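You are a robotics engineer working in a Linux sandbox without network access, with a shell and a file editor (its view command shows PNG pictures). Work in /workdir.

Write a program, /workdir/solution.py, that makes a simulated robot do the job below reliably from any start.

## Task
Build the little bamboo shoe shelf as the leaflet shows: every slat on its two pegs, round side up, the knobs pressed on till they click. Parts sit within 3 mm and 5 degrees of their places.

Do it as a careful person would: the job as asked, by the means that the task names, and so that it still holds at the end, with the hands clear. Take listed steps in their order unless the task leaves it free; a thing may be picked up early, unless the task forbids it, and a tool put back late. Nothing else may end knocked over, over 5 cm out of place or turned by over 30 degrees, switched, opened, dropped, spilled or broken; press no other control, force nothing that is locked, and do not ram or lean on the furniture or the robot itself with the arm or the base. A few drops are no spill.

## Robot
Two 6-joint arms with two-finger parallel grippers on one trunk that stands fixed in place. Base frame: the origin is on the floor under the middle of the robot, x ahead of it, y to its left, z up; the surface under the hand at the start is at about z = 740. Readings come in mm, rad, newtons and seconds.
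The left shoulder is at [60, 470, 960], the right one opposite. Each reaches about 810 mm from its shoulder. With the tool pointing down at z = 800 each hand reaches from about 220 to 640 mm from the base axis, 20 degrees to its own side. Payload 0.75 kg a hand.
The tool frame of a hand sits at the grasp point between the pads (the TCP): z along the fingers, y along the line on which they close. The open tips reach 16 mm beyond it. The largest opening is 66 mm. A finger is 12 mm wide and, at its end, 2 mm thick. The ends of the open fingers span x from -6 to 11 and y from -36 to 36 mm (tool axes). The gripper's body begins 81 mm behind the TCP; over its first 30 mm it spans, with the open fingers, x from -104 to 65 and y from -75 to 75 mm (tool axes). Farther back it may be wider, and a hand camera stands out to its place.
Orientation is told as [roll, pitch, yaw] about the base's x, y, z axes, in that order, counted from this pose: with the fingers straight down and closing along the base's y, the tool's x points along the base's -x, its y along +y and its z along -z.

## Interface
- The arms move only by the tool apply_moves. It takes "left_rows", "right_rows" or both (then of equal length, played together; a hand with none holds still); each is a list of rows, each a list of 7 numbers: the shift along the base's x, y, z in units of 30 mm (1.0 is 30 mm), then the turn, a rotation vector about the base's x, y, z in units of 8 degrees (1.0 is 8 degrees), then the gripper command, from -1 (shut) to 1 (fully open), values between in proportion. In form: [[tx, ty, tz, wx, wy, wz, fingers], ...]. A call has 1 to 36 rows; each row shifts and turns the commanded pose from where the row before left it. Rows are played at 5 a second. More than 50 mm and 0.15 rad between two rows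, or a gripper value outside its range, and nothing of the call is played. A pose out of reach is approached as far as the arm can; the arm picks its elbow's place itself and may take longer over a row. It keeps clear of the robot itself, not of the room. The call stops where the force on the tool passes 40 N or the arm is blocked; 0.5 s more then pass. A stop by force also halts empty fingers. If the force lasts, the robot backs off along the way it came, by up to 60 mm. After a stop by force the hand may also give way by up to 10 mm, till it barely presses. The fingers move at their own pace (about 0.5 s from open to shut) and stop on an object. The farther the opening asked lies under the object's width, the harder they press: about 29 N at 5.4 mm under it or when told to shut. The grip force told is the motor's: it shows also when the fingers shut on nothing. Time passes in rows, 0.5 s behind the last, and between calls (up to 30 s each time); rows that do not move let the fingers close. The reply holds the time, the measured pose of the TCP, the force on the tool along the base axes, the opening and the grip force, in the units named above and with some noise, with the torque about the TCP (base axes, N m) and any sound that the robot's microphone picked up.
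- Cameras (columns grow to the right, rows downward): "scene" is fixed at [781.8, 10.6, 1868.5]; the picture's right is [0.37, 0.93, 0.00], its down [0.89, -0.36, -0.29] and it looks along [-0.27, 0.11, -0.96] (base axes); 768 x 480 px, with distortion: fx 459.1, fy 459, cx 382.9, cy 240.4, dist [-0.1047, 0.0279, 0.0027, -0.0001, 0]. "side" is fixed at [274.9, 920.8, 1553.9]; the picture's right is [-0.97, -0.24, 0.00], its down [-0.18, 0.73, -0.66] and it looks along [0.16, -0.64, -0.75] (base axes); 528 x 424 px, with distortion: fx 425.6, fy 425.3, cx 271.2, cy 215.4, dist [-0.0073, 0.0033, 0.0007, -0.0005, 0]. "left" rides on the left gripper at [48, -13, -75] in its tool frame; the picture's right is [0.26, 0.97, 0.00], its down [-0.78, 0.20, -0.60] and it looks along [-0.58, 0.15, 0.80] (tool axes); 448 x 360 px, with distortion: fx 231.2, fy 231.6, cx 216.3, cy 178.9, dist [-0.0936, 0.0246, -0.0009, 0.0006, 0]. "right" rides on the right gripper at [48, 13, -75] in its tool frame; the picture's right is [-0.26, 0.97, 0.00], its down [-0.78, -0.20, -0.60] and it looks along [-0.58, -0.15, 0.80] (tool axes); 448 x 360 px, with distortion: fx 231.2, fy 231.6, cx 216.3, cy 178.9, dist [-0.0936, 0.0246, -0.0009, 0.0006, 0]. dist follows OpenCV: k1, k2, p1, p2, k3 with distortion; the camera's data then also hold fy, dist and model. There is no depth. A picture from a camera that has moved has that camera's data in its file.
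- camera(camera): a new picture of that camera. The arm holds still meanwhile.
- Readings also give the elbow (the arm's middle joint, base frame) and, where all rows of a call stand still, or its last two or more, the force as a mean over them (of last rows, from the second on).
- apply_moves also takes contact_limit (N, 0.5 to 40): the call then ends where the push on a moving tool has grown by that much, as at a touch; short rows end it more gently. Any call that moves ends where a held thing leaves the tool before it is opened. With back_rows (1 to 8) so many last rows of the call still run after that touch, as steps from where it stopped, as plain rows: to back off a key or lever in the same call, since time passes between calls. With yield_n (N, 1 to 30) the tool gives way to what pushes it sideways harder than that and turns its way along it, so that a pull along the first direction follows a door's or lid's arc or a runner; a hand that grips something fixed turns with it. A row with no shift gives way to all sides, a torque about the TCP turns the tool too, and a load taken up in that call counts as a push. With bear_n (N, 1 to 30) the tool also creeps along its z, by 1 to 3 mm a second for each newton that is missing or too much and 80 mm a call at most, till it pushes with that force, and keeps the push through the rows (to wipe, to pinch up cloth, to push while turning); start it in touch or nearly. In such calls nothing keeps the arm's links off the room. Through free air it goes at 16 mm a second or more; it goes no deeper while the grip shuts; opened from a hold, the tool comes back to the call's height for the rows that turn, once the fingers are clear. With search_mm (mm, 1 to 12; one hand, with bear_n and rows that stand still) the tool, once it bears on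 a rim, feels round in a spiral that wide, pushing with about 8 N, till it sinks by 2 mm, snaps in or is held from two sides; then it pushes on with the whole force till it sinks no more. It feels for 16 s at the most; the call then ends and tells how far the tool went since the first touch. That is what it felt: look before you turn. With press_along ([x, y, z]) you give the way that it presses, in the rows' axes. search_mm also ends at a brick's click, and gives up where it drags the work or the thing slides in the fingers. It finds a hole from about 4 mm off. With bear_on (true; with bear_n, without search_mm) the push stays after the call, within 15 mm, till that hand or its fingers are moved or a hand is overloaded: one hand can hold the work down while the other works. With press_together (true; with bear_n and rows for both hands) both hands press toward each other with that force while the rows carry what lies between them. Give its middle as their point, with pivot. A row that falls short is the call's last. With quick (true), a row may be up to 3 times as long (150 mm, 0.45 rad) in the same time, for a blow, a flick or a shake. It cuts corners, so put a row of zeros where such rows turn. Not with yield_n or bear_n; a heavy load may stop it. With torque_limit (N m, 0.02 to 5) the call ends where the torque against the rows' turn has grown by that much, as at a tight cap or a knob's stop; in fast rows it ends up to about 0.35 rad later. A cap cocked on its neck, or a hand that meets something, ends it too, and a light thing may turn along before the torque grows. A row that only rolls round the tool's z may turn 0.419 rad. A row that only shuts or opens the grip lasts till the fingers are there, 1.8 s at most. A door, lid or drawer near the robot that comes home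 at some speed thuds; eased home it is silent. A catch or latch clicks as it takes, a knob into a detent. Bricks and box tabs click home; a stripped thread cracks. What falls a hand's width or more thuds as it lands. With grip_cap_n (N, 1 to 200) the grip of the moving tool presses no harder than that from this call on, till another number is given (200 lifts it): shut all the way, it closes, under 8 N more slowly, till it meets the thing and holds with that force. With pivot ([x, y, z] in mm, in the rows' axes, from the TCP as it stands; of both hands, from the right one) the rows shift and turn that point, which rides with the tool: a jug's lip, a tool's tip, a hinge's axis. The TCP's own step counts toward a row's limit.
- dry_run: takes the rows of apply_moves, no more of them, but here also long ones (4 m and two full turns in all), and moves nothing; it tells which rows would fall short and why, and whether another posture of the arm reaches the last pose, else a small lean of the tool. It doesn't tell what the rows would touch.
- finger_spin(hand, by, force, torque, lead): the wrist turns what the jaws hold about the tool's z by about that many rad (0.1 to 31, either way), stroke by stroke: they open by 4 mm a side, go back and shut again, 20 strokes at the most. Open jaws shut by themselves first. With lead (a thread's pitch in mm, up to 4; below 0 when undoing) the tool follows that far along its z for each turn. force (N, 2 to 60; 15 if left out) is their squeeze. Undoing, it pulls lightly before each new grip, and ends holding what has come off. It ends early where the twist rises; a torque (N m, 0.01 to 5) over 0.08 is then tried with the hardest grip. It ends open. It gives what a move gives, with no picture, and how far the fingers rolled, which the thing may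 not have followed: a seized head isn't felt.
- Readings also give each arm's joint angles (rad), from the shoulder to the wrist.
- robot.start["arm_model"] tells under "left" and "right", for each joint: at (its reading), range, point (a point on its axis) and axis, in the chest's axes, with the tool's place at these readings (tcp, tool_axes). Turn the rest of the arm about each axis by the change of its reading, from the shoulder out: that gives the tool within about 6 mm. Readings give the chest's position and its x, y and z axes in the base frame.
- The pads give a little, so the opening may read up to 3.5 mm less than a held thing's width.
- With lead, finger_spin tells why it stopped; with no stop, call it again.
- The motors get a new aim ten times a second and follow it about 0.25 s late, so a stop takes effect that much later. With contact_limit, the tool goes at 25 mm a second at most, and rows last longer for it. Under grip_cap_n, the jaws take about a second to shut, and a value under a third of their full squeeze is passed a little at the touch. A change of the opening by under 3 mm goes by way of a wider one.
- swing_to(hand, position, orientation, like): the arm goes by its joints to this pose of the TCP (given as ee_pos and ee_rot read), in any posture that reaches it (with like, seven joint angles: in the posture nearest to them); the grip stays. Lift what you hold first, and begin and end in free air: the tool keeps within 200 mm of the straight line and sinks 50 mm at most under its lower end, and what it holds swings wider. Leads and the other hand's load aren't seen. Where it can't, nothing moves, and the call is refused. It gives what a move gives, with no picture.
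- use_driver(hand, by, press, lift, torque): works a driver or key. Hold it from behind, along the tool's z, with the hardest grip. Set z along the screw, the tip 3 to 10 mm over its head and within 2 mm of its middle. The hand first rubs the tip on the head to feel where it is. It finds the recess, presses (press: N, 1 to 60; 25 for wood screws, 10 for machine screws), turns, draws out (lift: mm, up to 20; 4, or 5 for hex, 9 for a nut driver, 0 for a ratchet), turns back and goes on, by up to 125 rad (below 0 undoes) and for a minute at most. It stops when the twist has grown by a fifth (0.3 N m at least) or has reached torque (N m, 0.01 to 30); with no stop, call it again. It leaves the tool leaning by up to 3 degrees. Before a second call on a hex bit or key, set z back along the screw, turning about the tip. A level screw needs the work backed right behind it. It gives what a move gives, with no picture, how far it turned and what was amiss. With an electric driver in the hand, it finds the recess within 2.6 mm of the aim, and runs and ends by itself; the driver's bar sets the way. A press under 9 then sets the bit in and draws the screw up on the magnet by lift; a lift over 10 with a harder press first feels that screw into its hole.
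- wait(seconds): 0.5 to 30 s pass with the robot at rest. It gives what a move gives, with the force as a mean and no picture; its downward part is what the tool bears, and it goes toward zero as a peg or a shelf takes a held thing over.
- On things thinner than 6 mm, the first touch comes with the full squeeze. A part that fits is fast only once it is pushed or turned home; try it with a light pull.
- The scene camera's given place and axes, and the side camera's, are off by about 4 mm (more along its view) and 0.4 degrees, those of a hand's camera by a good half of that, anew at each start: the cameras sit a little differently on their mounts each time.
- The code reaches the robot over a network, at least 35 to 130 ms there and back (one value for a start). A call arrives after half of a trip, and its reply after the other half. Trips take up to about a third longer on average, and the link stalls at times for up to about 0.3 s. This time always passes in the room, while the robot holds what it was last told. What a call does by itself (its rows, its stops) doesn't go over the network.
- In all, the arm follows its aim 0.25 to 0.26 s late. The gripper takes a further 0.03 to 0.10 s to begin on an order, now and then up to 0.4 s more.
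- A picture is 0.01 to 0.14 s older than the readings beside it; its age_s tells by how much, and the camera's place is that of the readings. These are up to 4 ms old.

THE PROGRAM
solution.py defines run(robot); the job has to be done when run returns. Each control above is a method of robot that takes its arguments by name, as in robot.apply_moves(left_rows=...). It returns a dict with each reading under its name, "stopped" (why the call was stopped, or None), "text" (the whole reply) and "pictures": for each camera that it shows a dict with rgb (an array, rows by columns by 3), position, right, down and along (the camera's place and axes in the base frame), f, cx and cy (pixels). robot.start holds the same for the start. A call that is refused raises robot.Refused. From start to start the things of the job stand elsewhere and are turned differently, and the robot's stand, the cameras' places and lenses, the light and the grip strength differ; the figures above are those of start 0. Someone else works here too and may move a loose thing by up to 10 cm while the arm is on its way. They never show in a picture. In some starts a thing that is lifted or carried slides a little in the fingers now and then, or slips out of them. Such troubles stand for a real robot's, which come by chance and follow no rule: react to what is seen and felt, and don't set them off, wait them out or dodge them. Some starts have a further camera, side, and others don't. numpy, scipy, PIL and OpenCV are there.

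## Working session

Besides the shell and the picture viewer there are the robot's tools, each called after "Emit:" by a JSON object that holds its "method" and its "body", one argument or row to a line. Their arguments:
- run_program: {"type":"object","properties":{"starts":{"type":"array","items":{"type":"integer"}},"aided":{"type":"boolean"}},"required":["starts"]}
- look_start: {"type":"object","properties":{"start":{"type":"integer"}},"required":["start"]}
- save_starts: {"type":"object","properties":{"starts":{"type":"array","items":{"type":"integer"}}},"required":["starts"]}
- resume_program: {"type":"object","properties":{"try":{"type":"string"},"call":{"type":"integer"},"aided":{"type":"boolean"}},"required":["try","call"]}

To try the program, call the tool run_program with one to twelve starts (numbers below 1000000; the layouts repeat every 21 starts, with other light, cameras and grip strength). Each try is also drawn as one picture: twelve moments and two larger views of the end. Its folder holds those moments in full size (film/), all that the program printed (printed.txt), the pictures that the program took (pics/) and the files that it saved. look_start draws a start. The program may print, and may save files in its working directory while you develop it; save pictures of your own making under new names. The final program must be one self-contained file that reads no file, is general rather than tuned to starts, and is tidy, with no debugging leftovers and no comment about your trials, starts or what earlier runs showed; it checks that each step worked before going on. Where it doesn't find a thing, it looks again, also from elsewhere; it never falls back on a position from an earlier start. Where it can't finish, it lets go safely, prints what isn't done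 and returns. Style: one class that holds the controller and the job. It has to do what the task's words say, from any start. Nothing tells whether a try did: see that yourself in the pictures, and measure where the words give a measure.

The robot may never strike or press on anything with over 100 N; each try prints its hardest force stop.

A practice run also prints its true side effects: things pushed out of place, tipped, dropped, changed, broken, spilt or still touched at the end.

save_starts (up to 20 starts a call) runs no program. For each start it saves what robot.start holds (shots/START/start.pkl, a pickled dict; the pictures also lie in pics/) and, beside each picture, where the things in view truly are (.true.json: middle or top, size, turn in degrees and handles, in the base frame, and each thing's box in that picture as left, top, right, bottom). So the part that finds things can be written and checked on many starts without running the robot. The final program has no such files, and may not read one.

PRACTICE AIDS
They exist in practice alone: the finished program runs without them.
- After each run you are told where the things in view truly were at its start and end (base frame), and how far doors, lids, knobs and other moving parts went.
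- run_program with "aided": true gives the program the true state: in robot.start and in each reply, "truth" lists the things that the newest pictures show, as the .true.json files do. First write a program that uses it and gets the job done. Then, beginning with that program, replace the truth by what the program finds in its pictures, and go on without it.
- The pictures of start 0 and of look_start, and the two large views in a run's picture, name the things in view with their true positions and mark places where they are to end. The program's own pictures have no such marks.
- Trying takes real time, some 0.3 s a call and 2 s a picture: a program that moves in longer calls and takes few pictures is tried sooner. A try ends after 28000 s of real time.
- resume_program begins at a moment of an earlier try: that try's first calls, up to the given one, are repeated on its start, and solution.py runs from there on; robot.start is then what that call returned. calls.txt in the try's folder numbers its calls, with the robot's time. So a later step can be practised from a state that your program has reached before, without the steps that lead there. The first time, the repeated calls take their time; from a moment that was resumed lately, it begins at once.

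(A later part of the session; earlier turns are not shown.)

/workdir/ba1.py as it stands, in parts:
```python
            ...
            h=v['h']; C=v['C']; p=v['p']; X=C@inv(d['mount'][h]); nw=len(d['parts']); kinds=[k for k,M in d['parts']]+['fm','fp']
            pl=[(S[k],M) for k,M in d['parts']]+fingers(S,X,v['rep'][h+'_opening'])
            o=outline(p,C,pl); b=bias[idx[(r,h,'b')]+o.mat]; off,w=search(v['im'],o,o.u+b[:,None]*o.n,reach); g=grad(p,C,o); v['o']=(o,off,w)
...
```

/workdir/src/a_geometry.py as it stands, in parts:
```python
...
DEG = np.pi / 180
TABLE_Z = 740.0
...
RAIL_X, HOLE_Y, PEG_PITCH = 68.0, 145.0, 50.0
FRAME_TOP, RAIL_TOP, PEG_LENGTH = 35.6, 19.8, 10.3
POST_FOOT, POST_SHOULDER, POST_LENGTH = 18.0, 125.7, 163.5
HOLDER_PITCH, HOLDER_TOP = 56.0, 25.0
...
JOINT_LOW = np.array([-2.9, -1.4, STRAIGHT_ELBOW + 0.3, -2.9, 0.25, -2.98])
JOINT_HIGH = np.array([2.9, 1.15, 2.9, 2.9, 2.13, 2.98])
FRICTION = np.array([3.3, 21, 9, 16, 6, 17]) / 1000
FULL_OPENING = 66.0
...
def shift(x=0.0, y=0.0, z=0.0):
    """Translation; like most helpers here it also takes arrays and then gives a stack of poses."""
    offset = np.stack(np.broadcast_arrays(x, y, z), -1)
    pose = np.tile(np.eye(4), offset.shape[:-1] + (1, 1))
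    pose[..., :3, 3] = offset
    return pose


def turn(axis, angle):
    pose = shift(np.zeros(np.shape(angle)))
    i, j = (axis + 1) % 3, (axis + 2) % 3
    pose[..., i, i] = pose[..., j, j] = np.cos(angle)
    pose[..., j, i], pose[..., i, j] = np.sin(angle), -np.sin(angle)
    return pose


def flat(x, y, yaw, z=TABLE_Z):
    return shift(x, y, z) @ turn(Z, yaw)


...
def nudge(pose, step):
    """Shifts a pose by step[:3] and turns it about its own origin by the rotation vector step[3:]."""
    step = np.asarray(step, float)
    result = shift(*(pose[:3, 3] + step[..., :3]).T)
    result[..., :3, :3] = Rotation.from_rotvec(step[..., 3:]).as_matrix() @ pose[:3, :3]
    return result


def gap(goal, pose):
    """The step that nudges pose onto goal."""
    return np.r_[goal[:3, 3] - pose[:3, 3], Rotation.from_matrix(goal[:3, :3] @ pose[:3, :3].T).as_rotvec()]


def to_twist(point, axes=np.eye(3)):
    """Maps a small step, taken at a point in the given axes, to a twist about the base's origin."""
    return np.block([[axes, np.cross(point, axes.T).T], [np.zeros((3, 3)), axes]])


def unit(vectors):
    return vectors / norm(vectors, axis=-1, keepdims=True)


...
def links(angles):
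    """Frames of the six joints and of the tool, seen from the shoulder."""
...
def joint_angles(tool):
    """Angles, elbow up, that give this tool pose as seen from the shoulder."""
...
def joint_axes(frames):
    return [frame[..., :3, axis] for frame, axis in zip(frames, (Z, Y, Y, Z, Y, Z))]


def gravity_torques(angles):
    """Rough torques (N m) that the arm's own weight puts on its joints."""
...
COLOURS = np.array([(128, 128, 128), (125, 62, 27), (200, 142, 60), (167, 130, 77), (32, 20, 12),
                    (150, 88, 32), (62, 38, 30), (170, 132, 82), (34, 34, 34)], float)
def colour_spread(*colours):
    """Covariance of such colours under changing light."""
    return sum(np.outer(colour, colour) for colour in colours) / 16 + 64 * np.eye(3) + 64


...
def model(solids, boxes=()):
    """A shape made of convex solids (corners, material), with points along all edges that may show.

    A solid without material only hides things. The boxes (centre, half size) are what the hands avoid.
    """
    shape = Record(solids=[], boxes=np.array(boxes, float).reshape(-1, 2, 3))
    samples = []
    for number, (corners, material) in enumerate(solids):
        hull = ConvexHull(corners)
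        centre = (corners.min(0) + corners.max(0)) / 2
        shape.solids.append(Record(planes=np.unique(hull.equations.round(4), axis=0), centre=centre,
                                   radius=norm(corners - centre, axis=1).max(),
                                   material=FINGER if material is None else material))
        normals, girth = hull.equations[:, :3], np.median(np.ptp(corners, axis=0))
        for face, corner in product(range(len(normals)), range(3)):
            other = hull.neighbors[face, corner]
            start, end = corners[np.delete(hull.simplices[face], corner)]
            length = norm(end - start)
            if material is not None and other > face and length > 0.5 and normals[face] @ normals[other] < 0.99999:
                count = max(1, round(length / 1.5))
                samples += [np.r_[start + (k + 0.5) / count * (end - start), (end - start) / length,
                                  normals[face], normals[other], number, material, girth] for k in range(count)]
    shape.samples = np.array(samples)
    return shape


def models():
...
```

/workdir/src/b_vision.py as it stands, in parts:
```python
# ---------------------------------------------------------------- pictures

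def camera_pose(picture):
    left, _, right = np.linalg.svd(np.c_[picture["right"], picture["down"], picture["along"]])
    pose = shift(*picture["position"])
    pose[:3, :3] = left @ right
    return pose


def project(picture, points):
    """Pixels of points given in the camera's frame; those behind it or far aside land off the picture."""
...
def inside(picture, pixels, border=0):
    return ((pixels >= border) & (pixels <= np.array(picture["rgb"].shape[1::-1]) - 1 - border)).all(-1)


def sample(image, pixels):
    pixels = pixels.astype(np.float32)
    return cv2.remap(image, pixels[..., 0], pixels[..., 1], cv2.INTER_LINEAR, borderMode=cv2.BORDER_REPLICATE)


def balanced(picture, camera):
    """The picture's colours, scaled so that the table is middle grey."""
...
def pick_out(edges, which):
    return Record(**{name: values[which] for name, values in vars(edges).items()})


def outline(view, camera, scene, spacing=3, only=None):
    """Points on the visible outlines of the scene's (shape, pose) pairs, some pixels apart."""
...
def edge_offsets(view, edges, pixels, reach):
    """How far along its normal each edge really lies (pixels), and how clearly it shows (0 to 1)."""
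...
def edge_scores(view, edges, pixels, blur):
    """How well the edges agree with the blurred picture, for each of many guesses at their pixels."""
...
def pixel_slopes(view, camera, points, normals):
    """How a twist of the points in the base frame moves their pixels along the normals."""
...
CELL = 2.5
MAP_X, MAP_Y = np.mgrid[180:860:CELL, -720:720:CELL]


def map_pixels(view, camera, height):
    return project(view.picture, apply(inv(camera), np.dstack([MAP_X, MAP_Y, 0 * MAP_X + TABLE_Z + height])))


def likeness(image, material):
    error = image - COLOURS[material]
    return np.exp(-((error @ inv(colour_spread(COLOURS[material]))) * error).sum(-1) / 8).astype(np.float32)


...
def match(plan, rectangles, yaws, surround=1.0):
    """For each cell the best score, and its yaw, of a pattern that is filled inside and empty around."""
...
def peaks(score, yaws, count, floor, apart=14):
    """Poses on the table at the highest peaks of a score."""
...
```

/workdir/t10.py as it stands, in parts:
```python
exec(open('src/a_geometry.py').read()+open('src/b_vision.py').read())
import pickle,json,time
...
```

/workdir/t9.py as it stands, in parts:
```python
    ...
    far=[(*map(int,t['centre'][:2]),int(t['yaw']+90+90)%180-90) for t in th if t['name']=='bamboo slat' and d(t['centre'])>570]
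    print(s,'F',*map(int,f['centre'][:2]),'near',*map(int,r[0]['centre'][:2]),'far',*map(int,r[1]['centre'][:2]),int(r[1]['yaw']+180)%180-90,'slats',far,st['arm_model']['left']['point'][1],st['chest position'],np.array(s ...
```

View /workdir/v/a.png

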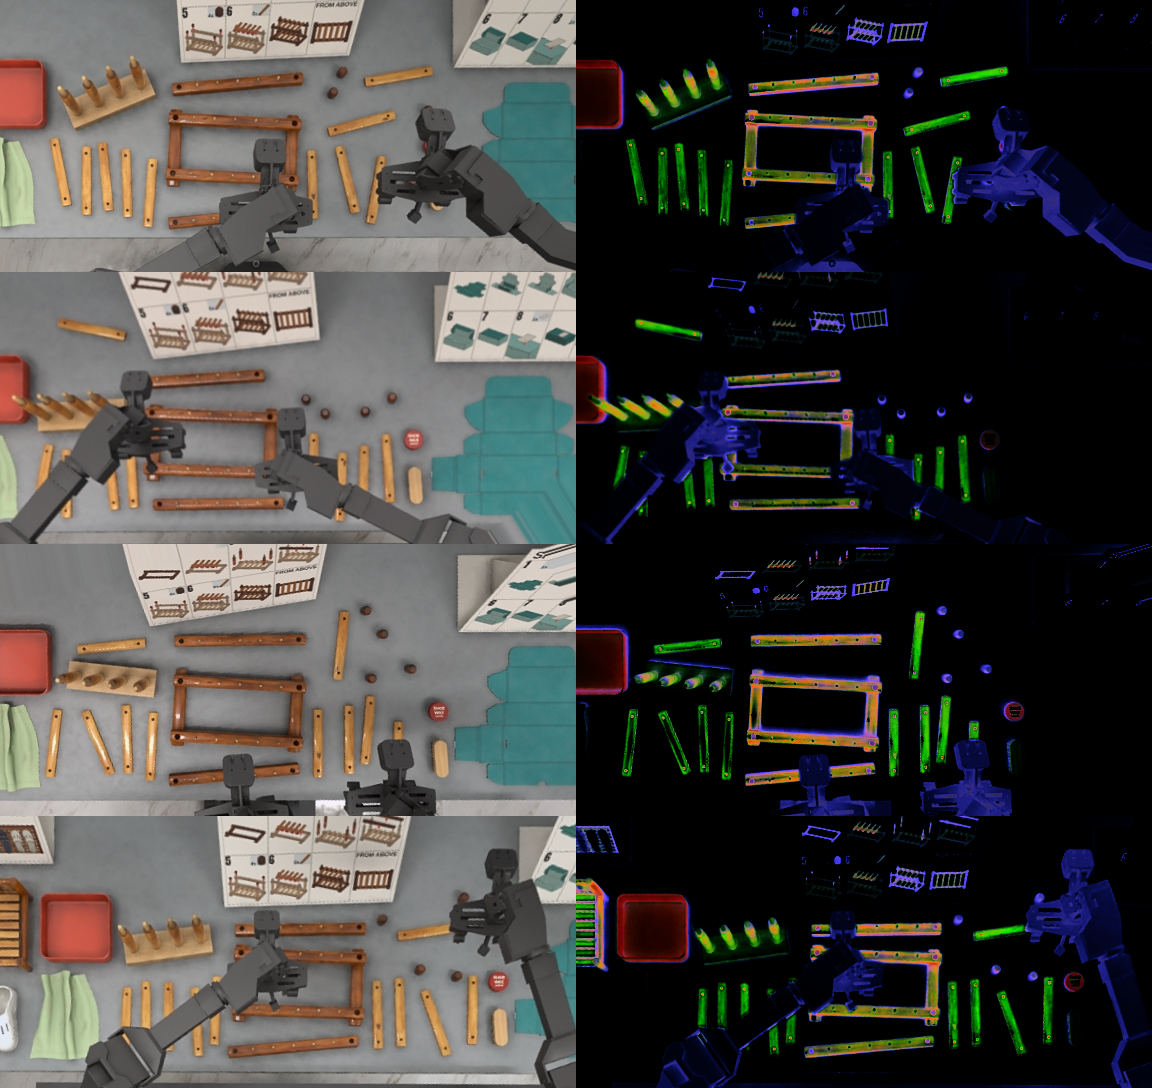

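```bash
cd /workdir/src && python3 - <<'E'
s=open('b_vision.py').read()
s=s.replace('''def likeness(image, material):
    error = image - COLOURS[material]
    return np.exp(-((error @ inv(colour_spread(COLOURS[material]))) * error).sum(-1) / 8).astype(np.float32)
''','''def likeness(image, colour):
    """How much each pixel looks like this colour, allowing for shade and gloss (0 to 1)."""
    error = image - colour
    spread = np.outer(colour, colour) / 36 + 18 ** 2 + 64 * np.eye(3)
    return np.exp(-(((error @ inv(spread)) * error).sum(-1) / 9) ** 2).astype(np.float32)
''')
s=s.replace('''MAP_X, MAP_Y = np.mgrid[180:860:CELL, -720:720:CELL]
''','''MAP_X, MAP_Y = np.mgrid[180:860:CELL, -780:780:CELL]
# Colour from above, height of the top, footprint (x, y, half x, half y) and the yaws to try.
PATTERNS = {
    "frame": ((135, 80, 50), 28, [(way * RAIL_X, 0, 13, 162) for way in (-1, 1)]
              + [(0, way * HOLE_Y, 94, 14) for way in (-1, 1)], np.arange(-40, 41, 2) * DEG),
    "holder": ((165, 122, 80), 25, [(0, 0, 34, 111)], np.arange(-90, 90, 4) * DEG),
    "rail": ((135, 80, 50), 14, [(0, 0, 13, 162)], np.arange(-90, 90, 2) * DEG),
    "slat": ((200, 145, 84), 6, [(0, 0, 85, 11.7)], np.arange(-90, 90, 3) * DEG),
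    "knob": ((68, 44, 36), 15, [(0, 0, 10.5, 10.5)], [0.0]),
}
''')
s+='''def covered(view, camera, scene):
    """Mask of the picture's pixels that the scene's (shape, pose) pairs take up."""
    mask = np.zeros(view.image.shape[:2], np.float32)
    for shape, pose in scene:
        for solid in shape.solids:
            pixels = project(view.picture, apply(inv(camera) @ pose, solid.corners))
            if pixels.min() > -1000:
                cv2.fillConvexPoly(mask, cv2.convexHull(pixels.round().astype(np.int32)), 1)
    return mask


def leaflet_boxes(view, camera):
    """Boxes (pose, half size) for the white leaflets, which lean away from the robot."""
    pixels = map_pixels(view, camera, 16)
    image = sample(view.image, pixels)
    paper = (image.min(2) > 150) & (np.ptp(image, axis=2) < 0.26 * image.max(2)) & inside(view.picture, pixels)
    paper = cv2.morphologyEx((paper & (MAP_X > 560)).astype(np.uint8), cv2.MORPH_OPEN, np.ones((3, 3), np.uint8))
    boxes = []
    for contour in cv2.findContours(paper, cv2.RETR_EXTERNAL, cv2.CHAIN_APPROX_SIMPLE)[0]:
        hull = cv2.approxPolyDP(cv2.convexHull(contour), 3, True)[:, 0]
        corners = np.c_[MAP_X[hull[:, 1], 0], MAP_Y[0, hull[:, 0]]]
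        sides = [(a, b) for a, b in zip(corners, np.roll(corners, 1, 0))
                 if abs(b[1] - a[1]) > max(90, 1.5 * abs(b[0] - a[0])) and a[0] + b[0] < 2 * corners[:, 0].mean()]
        if sides and cv2.contourArea(hull) > 1200:
            a, b = max(sides, key=lambda side: norm(side[1] - side[0]))
            foot = flat(*(a + b) / 2, np.arctan((a[0] - b[0]) / (b[1] - a[1])), TABLE_Z + 16)
            boxes.append((foot @ turn(Y, 30 * DEG) @ shift(12, 0, 140), np.array([16, norm(b - a) / 2 + 8, 160])))
    return boxes


'''
open('b_vision.py','w').write(s)
s=open('a_geometry.py').read()
s=s.replace('''Record(planes=np.unique(hull.equations.round(4), axis=0), centre=centre,
                                   radius''','''Record(planes=np.unique(hull.equations.round(4), axis=0), corners=corners,
                                   centre=centre, radius''')
open('a_geometry.py','w').write(s)
E
cat > c_state.py <<'E'
# ---------------------------------------------------------------- the builder

def doubt(along=0.0, across=None, up=None, roll=0.0, pitch=None, yaw=None):
    """Standard deviations of a pose; those left out repeat the first of their three."""
    return np.array([along, along if across is None else across, along if up is None else up,
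                     roll, roll if pitch is None else pitch, roll if yaw is None else yaw])


ON_TABLE = doubt(4, up=0.15, roll=0.002, yaw=0.04)
ARM_WANDER = doubt(0.5, roll=0.002)


class Trouble(Exception):
    """A step did not work out; the job goes on from what is then seen."""


class ShelfBuilder:
    def __init__(self, robot):
        self.robot = robot
        self.models = models()
        self.mean, self.cov = np.zeros(0), np.zeros((0, 0))
        self.cameras = {name: self.new_body("camera", camera_pose(picture), doubt(3, roll=0.005))
                        for name, picture in robot.start["pictures"].items() if name in ("scene", "side")}
        self.arms = [self.new_arm("left", 1), self.new_arm("right", -1)]
        counts = {"frame": 1, "holder": 1, "post": 4, "rail": 2, "slat": 10, "knob": 4}
        self.parts = [self.new_body(kind, None, doubt()) for kind, count in counts.items() for _ in range(count)]
        self.frame, self.holder = self.parts[:2]
        self.steps = self.leaflet_steps()
        self.holder_seats = [self.new_seat("post", self.holder, shift(0, (k - 1.5) * HOLDER_PITCH, 7))
                             for k in range(4)]
        self.seats = sum(self.steps, self.holder_seats)
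        for post, seat in zip(self.parts[2:], self.holder_seats):
            post.seat, seat.part = seat, post
        self.leaflets, self.clutter, self.table_front = [], None, None

    def new_arm(self, name, side):
        start, chain = self.robot.start, self.robot.start["arm_model"][name]
        tool = self.read_tool(start, name)
        shoulder = shift(*np.add(start["chest position"], chain["point"][1]).round())
        angles = joint_angles(inv(shoulder) @ tool)
        arm = Record(name=name, side=side, shoulder=shoulder, angles=angles, command=tool, lead=np.zeros(6),
                     way=np.zeros(6), friction=FRICTION.copy(), opening=start[name + "_opening"],
                     asked=FULL_OPENING, load=None, parked=False, offset=self.new_unknowns([0.04] * 6),
                     flex=self.new_unknowns([0, 0.005, 0.006, 0.012, 0.012, 0]),
                     base=self.new_unknowns(doubt(2, roll=0.004)), wander=self.new_unknowns(ARM_WANDER))
        mount = inv(tool) @ camera_pose(start["pictures"][name])
        self.cameras[name] = self.new_body("camera", mount, doubt(2.5, roll=0.005), arm)
        arm.fingers = [self.new_body(kind, shift(y=way * arm.opening / 2), doubt(0.5, roll=0.003), arm)
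                       for kind, way in (("finger-", -1), ("finger+", 1))]
        return arm

    def new_body(self, kind, pose, spread, arm=None):
        """Anything with a pose: in the base frame or, if an arm bears it, in that arm's tool frame."""
        return Record(kind=kind, shape=self.models.get(kind), home=pose, slot=self.new_unknowns(spread), arm=arm,
                      seat=None, lost=pose is None, number=len(self.mean))

    @staticmethod
    def new_seat(kind, base, place, anchors=()):
        """A part's place on the frame or holder; anchors are the (seat, point) pairs that it goes onto."""
        return Record(kind=kind, base=base, place=place, anchors=anchors, part=None, name=(base.kind, *place[:3, 3]))

    def leaflet_steps(self):
        frame, rows = self.frame, np.arange(-2, 3) * PEG_PITCH
        shoulder = FRAME_TOP - POST_FOOT + POST_SHOULDER
        tip, peg = (0, 0, POST_LENGTH), RAIL_TOP + PEG_LENGTH
        lower = [self.new_seat("slat", frame, shift(0, y, FRAME_TOP)) for y in rows]
        posts = [self.new_seat("post", frame, shift(x, y, FRAME_TOP - POST_FOOT))
                 for x in (RAIL_X, -RAIL_X) for y in (-HOLE_Y, HOLE_Y)]
        rails = [self.new_seat("rail", frame, shift(pair[0].place[0, 3], 0, shoulder), [(post, tip) for post in pair])
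                 for pair in (posts[:2], posts[2:])]
        knobs = [self.new_seat("knob", frame, shift(*post.place[:2, 3], shoulder + RAIL_TOP), [(post, tip)])
                 for post in posts]
        upper = [self.new_seat("slat", frame, shift(0, y, shoulder + RAIL_TOP), [(rail, (0, y, peg)) for rail in rails])
                 for y in rows]
        return [lower, posts, rails, knobs, upper]

    # ------------------------------------------------------------ what is known

    def new_unknowns(self, spread):
        slot = slice(len(self.mean), len(self.mean) + len(spread))
        self.mean, self.cov = np.pad(self.mean, (0, len(spread))), np.pad(self.cov, (0, len(spread)))
        self.cov[slot, slot] = np.diag(np.square(spread))
        return slot

    def true_links(self, arm, angles):
        bent = angles + self.mean[arm.offset] + self.mean[arm.flex] * gravity_torques(angles)
        shoulder = nudge(arm.shoulder, self.mean[arm.base])
        return [shoulder @ frame for frame in links(bent)]

    def tool(self, arm):
        return nudge(self.true_links(arm, arm.angles)[-1], self.mean[arm.wander])

    def angles_for(self, arm, tool):
        """The joint readings at which the tool truly has this pose."""
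        wander = nudge(np.eye(4), -self.mean[arm.wander])
        tool = np.array(tool)
        tool[..., :3, :3], tool[..., :3, 3] = wander[:3, :3] @ tool[..., :3, :3], tool[..., :3, 3] + wander[:3, 3]
        angles = joint_angles(inv(nudge(arm.shoulder, self.mean[arm.base])) @ tool) - self.mean[arm.offset]
        return angles - self.mean[arm.flex] * gravity_torques(angles - self.mean[arm.flex] * gravity_torques(angles))

    def own_pose(self, body):
        return nudge(body.home, self.mean[body.slot])

    def pose(self, body):
        return self.tool(body.arm) @ self.own_pose(body) if body.arm else self.own_pose(body)

    def tool_twist(self, arm):
        frames, twist = self.true_links(arm, arm.angles), np.zeros((6, len(self.mean)))
        joints = np.array([np.r_[np.cross(frame[:3, 3], axis), axis] for frame, axis in zip(frames, joint_axes(frames))])
        twist[:, arm.offset], twist[:, arm.flex] = joints.T, joints.T * gravity_torques(arm.angles)
        twist[:, arm.base], twist[:, arm.wander] = to_twist(arm.shoulder[:3, 3]), to_twist(frames[-1][:3, 3])
        return twist

    def twist(self, body):
        """How the body's pose in the base frame depends on the unknowns."""
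        twist = self.tool_twist(body.arm) if body.arm else np.zeros((6, len(self.mean)))
        twist[:, body.slot] = to_twist(self.pose(body)[:3, 3], self.tool(body.arm)[:3, :3] if body.arm else np.eye(3))
        return twist

    def set_pose(self, body, pose, spread, link=None):
        """Starts a body afresh; link tells how its error follows from the errors of the other unknowns."""
        link = np.zeros((6, len(self.mean))) if link is None else link
        shared = link @ self.cov
        self.cov[body.slot], self.cov[:, body.slot] = shared, shared.T
        self.cov[body.slot, body.slot] = shared @ link.T + np.diag(np.square(spread))
        body.home, body.lost, self.mean[body.slot] = pose, False, 0

    def family(self, body):
        return [body] + [seat.part for seat in self.seats if seat.base is body and seat.part]

    def loosen(self, body, spread):
        """Allows that a body has moved a little, together with all that sits on it."""
        effect = np.zeros((len(self.mean), 6))
        for member in self.family(body):
            effect[member.slot] = solve(to_twist(self.own_pose(member)[:3, 3]), to_twist(self.own_pose(body)[:3, 3]))
        self.cov += (effect * np.square(spread)) @ effect.T

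    def put_in_seat(self, part, seat, pose=None):
        pose = self.seat_pose(seat) if pose is None else pose
        play = doubt(0.7, up=0.3, roll=0.006, yaw=0.006)
        part.arm, part.seat, seat.part = None, seat, part
        self.set_pose(part, pose, play, solve(to_twist(pose[:3, 3]), self.twist(seat.base)))

    def seat_pose(self, seat):
        """Where a part has to go, given how the parts that it rests on really stand."""
        base = self.pose(seat.base)
        pose = base @ seat.place
        if seat.anchors and all(support.part for support, _ in seat.anchors):
            drawn = np.array([apply(base @ support.place, [point])[0] for support, point in seat.anchors])
            real = np.array([apply(self.pose(support.part), [point])[0] for support, point in seat.anchors])
            yaw = np.cross(unit(drawn[1] - drawn[0]), unit(real[1] - real[0]))[Z] if len(real) > 1 else 0
            pose = nudge(pose, [*(real - drawn).mean(0)[:2], 0, 0, 0, yaw])
        return pose

    # ------------------------------------------------------------ looking

    def take_picture(self, name):
        picture, camera = self.robot.camera(camera=name)["pictures"][name], self.cameras[name]
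        if camera.arm:
            self.note_tool(camera.arm, camera_pose(picture) @ inv(camera.home))
        return Record(picture=picture, camera=camera, image=balanced(picture, self.pose(camera)), gradients={})

    def visible_bodies(self, view):
        return [part for part in self.parts if not part.lost] + (view.camera.arm.fingers if view.camera.arm else [])

    def outlines(self, view, chosen, spacing=3):
        """Outline points of the chosen bodies, with their places in the base frame."""
        numbers = [body.number for body in chosen]
        bodies = chosen + [body for body in self.visible_bodies(view) if body.number not in numbers]
        scene = [(body.shape, self.pose(body)) for body in bodies]
        return outline(view, self.pose(view.camera), scene, spacing, range(len(chosen)))

    def edge_points(self, edges, bodies):
        poses = np.array([self.pose(body) for body in bodies])[edges.owner]
        return apply(poses, edges.local[:, None])[:, 0]

    def fit(self, view, bodies, prior):
        """Moves the estimate from the prior till the bodies' outlines lie on the picture's edges.

        Returns the covariance that results and, for each body, how well the picture bears it out.
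        """
        for stage in range(3):
            edges = self.outlines(view, bodies) if stage != 1 else edges
            if len(edges.owner) < 10:
                return self.cov, {}
            pixels, slopes = pixel_slopes(view, self.pose(view.camera), self.edge_points(edges, bodies), edges.normal)
            rows, camera_twist = np.zeros((len(pixels), len(prior))), self.twist(view.camera)
            for index in np.unique(edges.owner):
                rows[edges.owner == index] = slopes[edges.owner == index] @ (self.twist(bodies[index]) - camera_twist)
            reach = np.clip(3 * np.sqrt(np.abs(((rows @ self.cov) * rows).sum(1))), 2.5, (12, 5, 2.5)[stage])
            offsets, clarity = edge_offsets(view, edges, pixels, reach)
            group = edges.owner * len(COLOURS) + edges.material
            trust = clarity / (0.35 ** 2 + 0.1 ** 2 * np.bincount(group)[group])
            step = np.zeros(len(prior))
            for softness in (1, 0.5, 0.3, 0.25, 0.25):
                weighted = rows.T * trust / (1 + np.square((offsets - rows @ step) / (softness * reach)))
                gain = np.eye(len(prior)) + self.cov @ (weighted @ rows)
                step = prior - self.mean + solve(gain, self.cov @ (weighted @ (offsets + rows @ (self.mean - prior))))
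            self.mean = self.mean + step
        view.edges, view.good = edges, (clarity > 0.25) & (np.abs(offsets - rows @ step) < 1.3)
        support = {}
        for index in np.unique(edges.owner):
            mine = edges.owner == index
            sets = [view.good[mine & (edges.direction == axis)] for axis in (X, Y, Z)]
            if mine.sum() >= 10:
                worst = min([found.mean() for found in sets if len(found) >= 12] + [view.good[mine].mean()])
                support[bodies[index].number] = Record(share=view.good[mine].mean(), worst=worst, points=mine.sum())
        cov = solve(gain, self.cov)
        return (cov + cov.T) / 2, support

    def seek(self, view, bodies, widen=1.0):
        """Tries many poses of these bodies, moving as one against the camera, and adopts the best."""
        draws = np.random.default_rng(0).standard_normal((900, 6)) * (np.arange(900) > 0)[:, None]
        for scale in widen * np.array([1.1, 0.45, 0.2]):
            edges = self.outlines(view, bodies, 6)
            if len(edges.owner) < 6:
                return
            edges = pick_out(edges, slice(None, None, 1 + len(edges.owner) // 250))
            points, camera = self.edge_points(edges, bodies), self.pose(view.camera)
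            twist = self.twist(bodies[np.bincount(edges.owner).argmax()]) - self.twist(view.camera)
            spread = twist @ self.cov @ twist.T + np.diag([1e-6] * 3 + [1e-12] * 3)
            guesses = scale * draws @ np.linalg.cholesky(spread).T
            moved = points + guesses[:, None, :3] + np.cross(guesses[:, None, 3:], points)
            pixels = project(view.picture, apply(inv(camera), moved))
            blur = int(np.clip(np.median(norm(pixels - pixels[0], axis=2)) / 4, 1, 5))
            best = guesses[edge_scores(view, edges, pixels, blur).argmax()]
            self.mean = self.mean + self.cov @ twist.T @ solve(spread, best)

    def look(self, name, watched=()):
        """Updates the estimate from a new picture and returns how well it bears out each body.

        Watched are (body, spread) pairs: a body that doesn't match is sought as far as its spread allows.
        """
        view = self.take_picture(name)
        bodies, prior = self.visible_bodies(view), self.mean
        standing = [body for body in bodies if not body.arm]
        cov, support = self.fit(view, bodies, prior)
        if self.agreement(standing, support) < 0.6:
            first = self.mean, cov, support
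            self.mean = prior
            self.seek(view, standing, 1.3)
            cov, support = self.fit(view, bodies, prior)
            if self.agreement(standing, support) < self.agreement(standing, first[2]):
                self.mean, cov, support = first
        for body, spread in watched:
            if body.number in support and support[body.number].worst < 0.55:
                cov, support = self.seek_again(view, body, spread, prior, cov, support)
        view.support = support
        if self.agreement(standing, support) < 0.4:
            self.mean, view.support = prior, {}
            return view
        matched = [body for body in bodies if body.number in support and support[body.number].share > 0.4]
        self.cov = self.fit(view, matched, prior)[0] if len(matched) < len(support) and matched else cov
        return view

    def seek_again(self, view, body, spread, prior, cov, support):
        """Seeks one body more widely; keeps the outcome only if it matches the picture better."""
        mean, before = self.mean, self.cov.copy()
        self.cov = cov.copy()
        self.loosen(body, spread)
        self.seek(view, self.family(body))
        self.cov = before.copy()
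        self.loosen(body, spread)
        new_cov, new_support = self.fit(view, self.visible_bodies(view), prior)
        old, new = support[body.number], new_support.get(body.number)
        if new and new.share + new.worst > old.share + old.worst + 0.15 and new.share > 0.5:
            return new_cov, new_support
        self.mean, self.cov = mean, before
        return cov, support

    @staticmethod
    def agreement(bodies, support):
        seen = [support[body.number] for body in bodies if body.number in support]
        return np.average([s.share for s in seen], weights=[np.sqrt(s.points) for s in seen]) if seen else 1.0

    @staticmethod
    def confirmed(view, body):
        support = view.support.get(body.number)
        return bool(support and support.share > 0.55 and support.worst > 0.35)

E
cat > d_motion.py <<'E'
    # ------------------------------------------------------------ moving

    @staticmethod
    def read_tool(reply, name):
        roll, pitch, yaw = reply[name + "_ee_rot"]
        return shift(*reply[name + "_ee_pos"]) @ turn(Z, yaw) @ turn(Y, pitch) @ turn(X, roll) @ turn(Y, np.pi)

    def note_tool(self, arm, reading):
        """Takes in a new reading; the part of the arm's error that no model explains drifts with the way gone."""
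        way = gap(reading, arm.shoulder @ links(arm.angles)[-1])
        kept = np.exp(-norm(way[:3]) / 200 - norm(way[3:]))
        self.mean[arm.wander] *= kept
        self.cov[arm.wander] *= kept
        self.cov[:, arm.wander] *= kept
        self.cov[arm.wander, arm.wander] += (1 - kept ** 2) * np.diag(np.square(ARM_WANDER))
        arm.angles = joint_angles(inv(arm.shoulder) @ reading)
        arm.lead = joint_angles(inv(arm.shoulder) @ arm.command) - arm.angles

    def play(self, arm, commands, rest=2, **options):
        """Commands these tool poses, one a row, then rests; raises Trouble if the call is cut short."""
        commands, arm.parked = list(commands) + [commands[-1]] * rest, False
        for first in range(0, len(commands), 36):
            rows = []
            for command in commands[first:first + 36]:
                step, arm.command = gap(command, arm.command), command
                rows.append([*step[:3] / 30, *step[3:] / (8 * DEG), 2 * arm.asked / FULL_OPENING - 1])
            reply = self.robot.apply_moves(**{arm.name + "_rows": np.array(rows).tolist()}, **options)
            reading, arm.opening = self.read_tool(reply, arm.name), reply[arm.name + "_opening"]
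            for finger, way in zip(arm.fingers, (-1, 1)):
                finger.home = shift(y=way * arm.opening / 2)
            cut_short = reply["stopped"] or next((key for key in reply if "out of reach" in key), None)
            if cut_short:
                arm.command, arm.way = reading, np.zeros(6)
            self.note_tool(arm, reading)
            if cut_short:
                raise Trouble(f"the {arm.name} arm stopped: {cut_short}")
        return reply

    def follow(self, arm, waypoints, pace=28.0, rest=2):
        """Moves through joint readings, at so many mm a row, with each joint's aim set ahead by its friction."""
        path, lead, way, last = [arm.angles + arm.lead], arm.lead, arm.way, arm.angles
        for waypoint in waypoints:
            moving = np.abs(waypoint - last) > [0.0004, 0.0004, 0.0005, 0.0012, 0.0008, 0.002]
            new_way = np.where(moving, np.sign(waypoint - last), way)
            lead, way = lead + (new_way - way) * arm.friction, new_way
            waypoint = np.where(moving, waypoint, last)
            path += self.between(path[-1], last + lead, 40) + self.between(last + lead, waypoint + lead, pace)
            last = waypoint
        turned_back, small = way * arm.way < 0, np.abs(last - arm.angles).max() < 0.08 and len(waypoints) == 1
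        arm.way = way
        reply = self.play(arm, arm.shoulder @ links(np.array(path[1:] or path))[-1], rest)
        if small:
            arm.friction = np.clip(arm.friction + 0.2 * turned_back * way * (last - arm.angles),
                                   0.3 * FRICTION, 2 * FRICTION)
        return reply

    @staticmethod
    def between(start, end, pace):
        """Joint angles after start up to end, close enough together to be rows."""
        if np.abs(end - start).max() < 1e-5:
            return []
        tools = links(np.linspace(start, end, 11))[-1]
        steps = np.array([gap(b, a) for a, b in zip(tools, tools[1:])])
        count = 10 * max(norm(steps[:, :3], axis=1).max() / pace, norm(steps[:, 3:], axis=1).max() / 0.125)
        return list(np.linspace(start, end, int(count) + 2)[1:])

    def straight_to(self, arm, tool, pace=10.0):
        """Moves the tool along a straight line to a pose nearby."""
        now = self.tool(arm)
        step = gap(tool, now)
        pieces = 1 + int(norm(step[:3]) // 45)
        waypoints = self.angles_for(arm, nudge(now, np.outer(np.arange(1, pieces + 1) / pieces, step)))
        return self.follow(arm, np.clip(waypoints, JOINT_LOW - 0.06, JOINT_HIGH + 0.04), pace)

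    def settle_at(self, arm, tool, points, tolerance, tries=5):
        """Corrects the pose till these points of the tool frame are within tolerance; tells the error left."""
        for attempt in range(tries + 1):
            error = apply(tool, points) - apply(self.tool(arm), points)
            error = max(norm(error[:, :2], axis=1).max(), 0.6 * np.abs(error[:, Z]).max())
            if error < tolerance or attempt == tries:
                return error
            self.straight_to(arm, tool)

    def set_opening(self, arm, opening):
        arm.asked = opening
        return self.play(arm, [arm.command], rest=3)

    def park(self, arm):
        """Swings the arm out to its own side, clear of the work and of the view from above."""
        if not arm.parked:
            self.travel(arm, np.array([1.35 * arm.side, -0.3, 1.75, 0, 1.69, 0]))
            arm.parked = True

E
cat > e_survey.py <<'E'
    # ------------------------------------------------------------ finding things

    def survey(self):
        """With both arms out of the way, checks all parts from above and looks for those that are gone."""
        for arm in self.arms:
            self.park(arm)
        view = self.look("scene")
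        for part in self.parts:
            support = view.support.get(part.number)
            if not part.arm and not part.seat and support and support.share < 0.45:
                for member in self.family(part):
                    member.lost = True
        for kind in PATTERNS:
            self.find(view, [part for part in self.parts if part.kind == kind and part.lost])
        self.cov = self.fit(view, self.visible_bodies(view), self.mean)[0]
        self.map_room(view)

    def find(self, view, missing):
        """Tries the places where the picture resembles the missing parts, which are all of one kind."""
        if not missing:
            return
        colour, height, rectangles, yaws = PATTERNS[missing[0].kind]
        camera = self.pose(view.camera)
        pixels = map_pixels(view, camera, height)
        taken = covered(view, camera, [(part.shape, self.pose(part)) for part in self.parts if not part.lost])
        plan = likeness(sample(view.image, pixels), colour) * (1 - sample(taken, pixels)) * inside(view.picture, pixels)
        score, best_yaws = match(plan, rectangles, yaws)
        for pose in peaks(score * self.bare_table(), best_yaws, len(missing) + 8, 0.25):
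            if missing and self.try_pose(view, missing[0], pose):
                missing = missing[1:]

    def bare_table(self):
        """Mask of the map without what lies behind the leaflets' lower edges."""
        points = np.dstack([MAP_X, MAP_Y, 0 * MAP_X + TABLE_Z + 16])
        hidden = [(local[..., X] > -half[X]) & (np.abs(local[..., Y]) < half[Y])
                  for local, half in ((apply(inv(pose), points), half) for pose, half in self.leaflets)]
        return ~np.any(hidden + [MAP_X < 0], axis=0)

    def try_pose(self, view, part, pose):
        """Puts a lost part at a pose on the table and keeps it there if the picture bears that out."""
        others = [other for other in self.parts if other.kind == part.kind and not other.lost]
        if any(self.overlap(part.shape, pose, other.shape, self.pose(other)) > 6 for other in others):
            return False
        mean = self.mean.copy()
        self.set_pose(part, pose, ON_TABLE * (2 if part is self.holder else 1))
        for member in self.family(part)[1:]:
            self.put_in_seat(member, member.seat, pose @ member.seat.place)
        prior = self.mean
        self.seek(view, self.family(part))
        support = self.fit(view, self.family(part), prior)[1]
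        if part.number in support and self.agreement(self.family(part), support) > 0.6:
            poses, self.mean = [self.pose(member) for member in self.family(part)], mean
            for member, found in zip(self.family(part), poses):
                member.home, self.mean[member.slot] = found, 0
            return True
        for member in self.family(part):
            member.lost = True
        self.mean = mean
        return False

    def map_room(self, view):
        """Notes how far each spot of the table is from things that are no parts of the shelf."""
        camera = self.pose(view.camera)
        pixels = map_pixels(view, camera, 10)
        image = sample(view.image, pixels)
        taken = covered(view, camera, [(part.shape, self.pose(part)) for part in self.parts if not part.lost])
        taken = sample(cv2.dilate(taken, np.ones((7, 7), np.uint8)), pixels) > 0.5
        grey = (np.ptp(image, axis=2) < 0.16 * image.max(2)) & (image.max(2) > 72) & (image.min(2) < 165)
        free = cv2.morphologyEx((grey | taken).astype(np.uint8), cv2.MORPH_CLOSE, np.ones((3, 3), np.uint8))
        self.clutter = CELL * cv2.distanceTransform(free * self.bare_table().astype(np.uint8), cv2.DIST_L2, 5)
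        fronts = [apply(self.pose(part), self.part_balls(part.shape)[:, :3])[:, X].min()
                  for part in self.parts if not part.lost and not part.arm]
        self.table_front = min(fronts + [self.table_front or 400])

E
```

```text
(no output)
```

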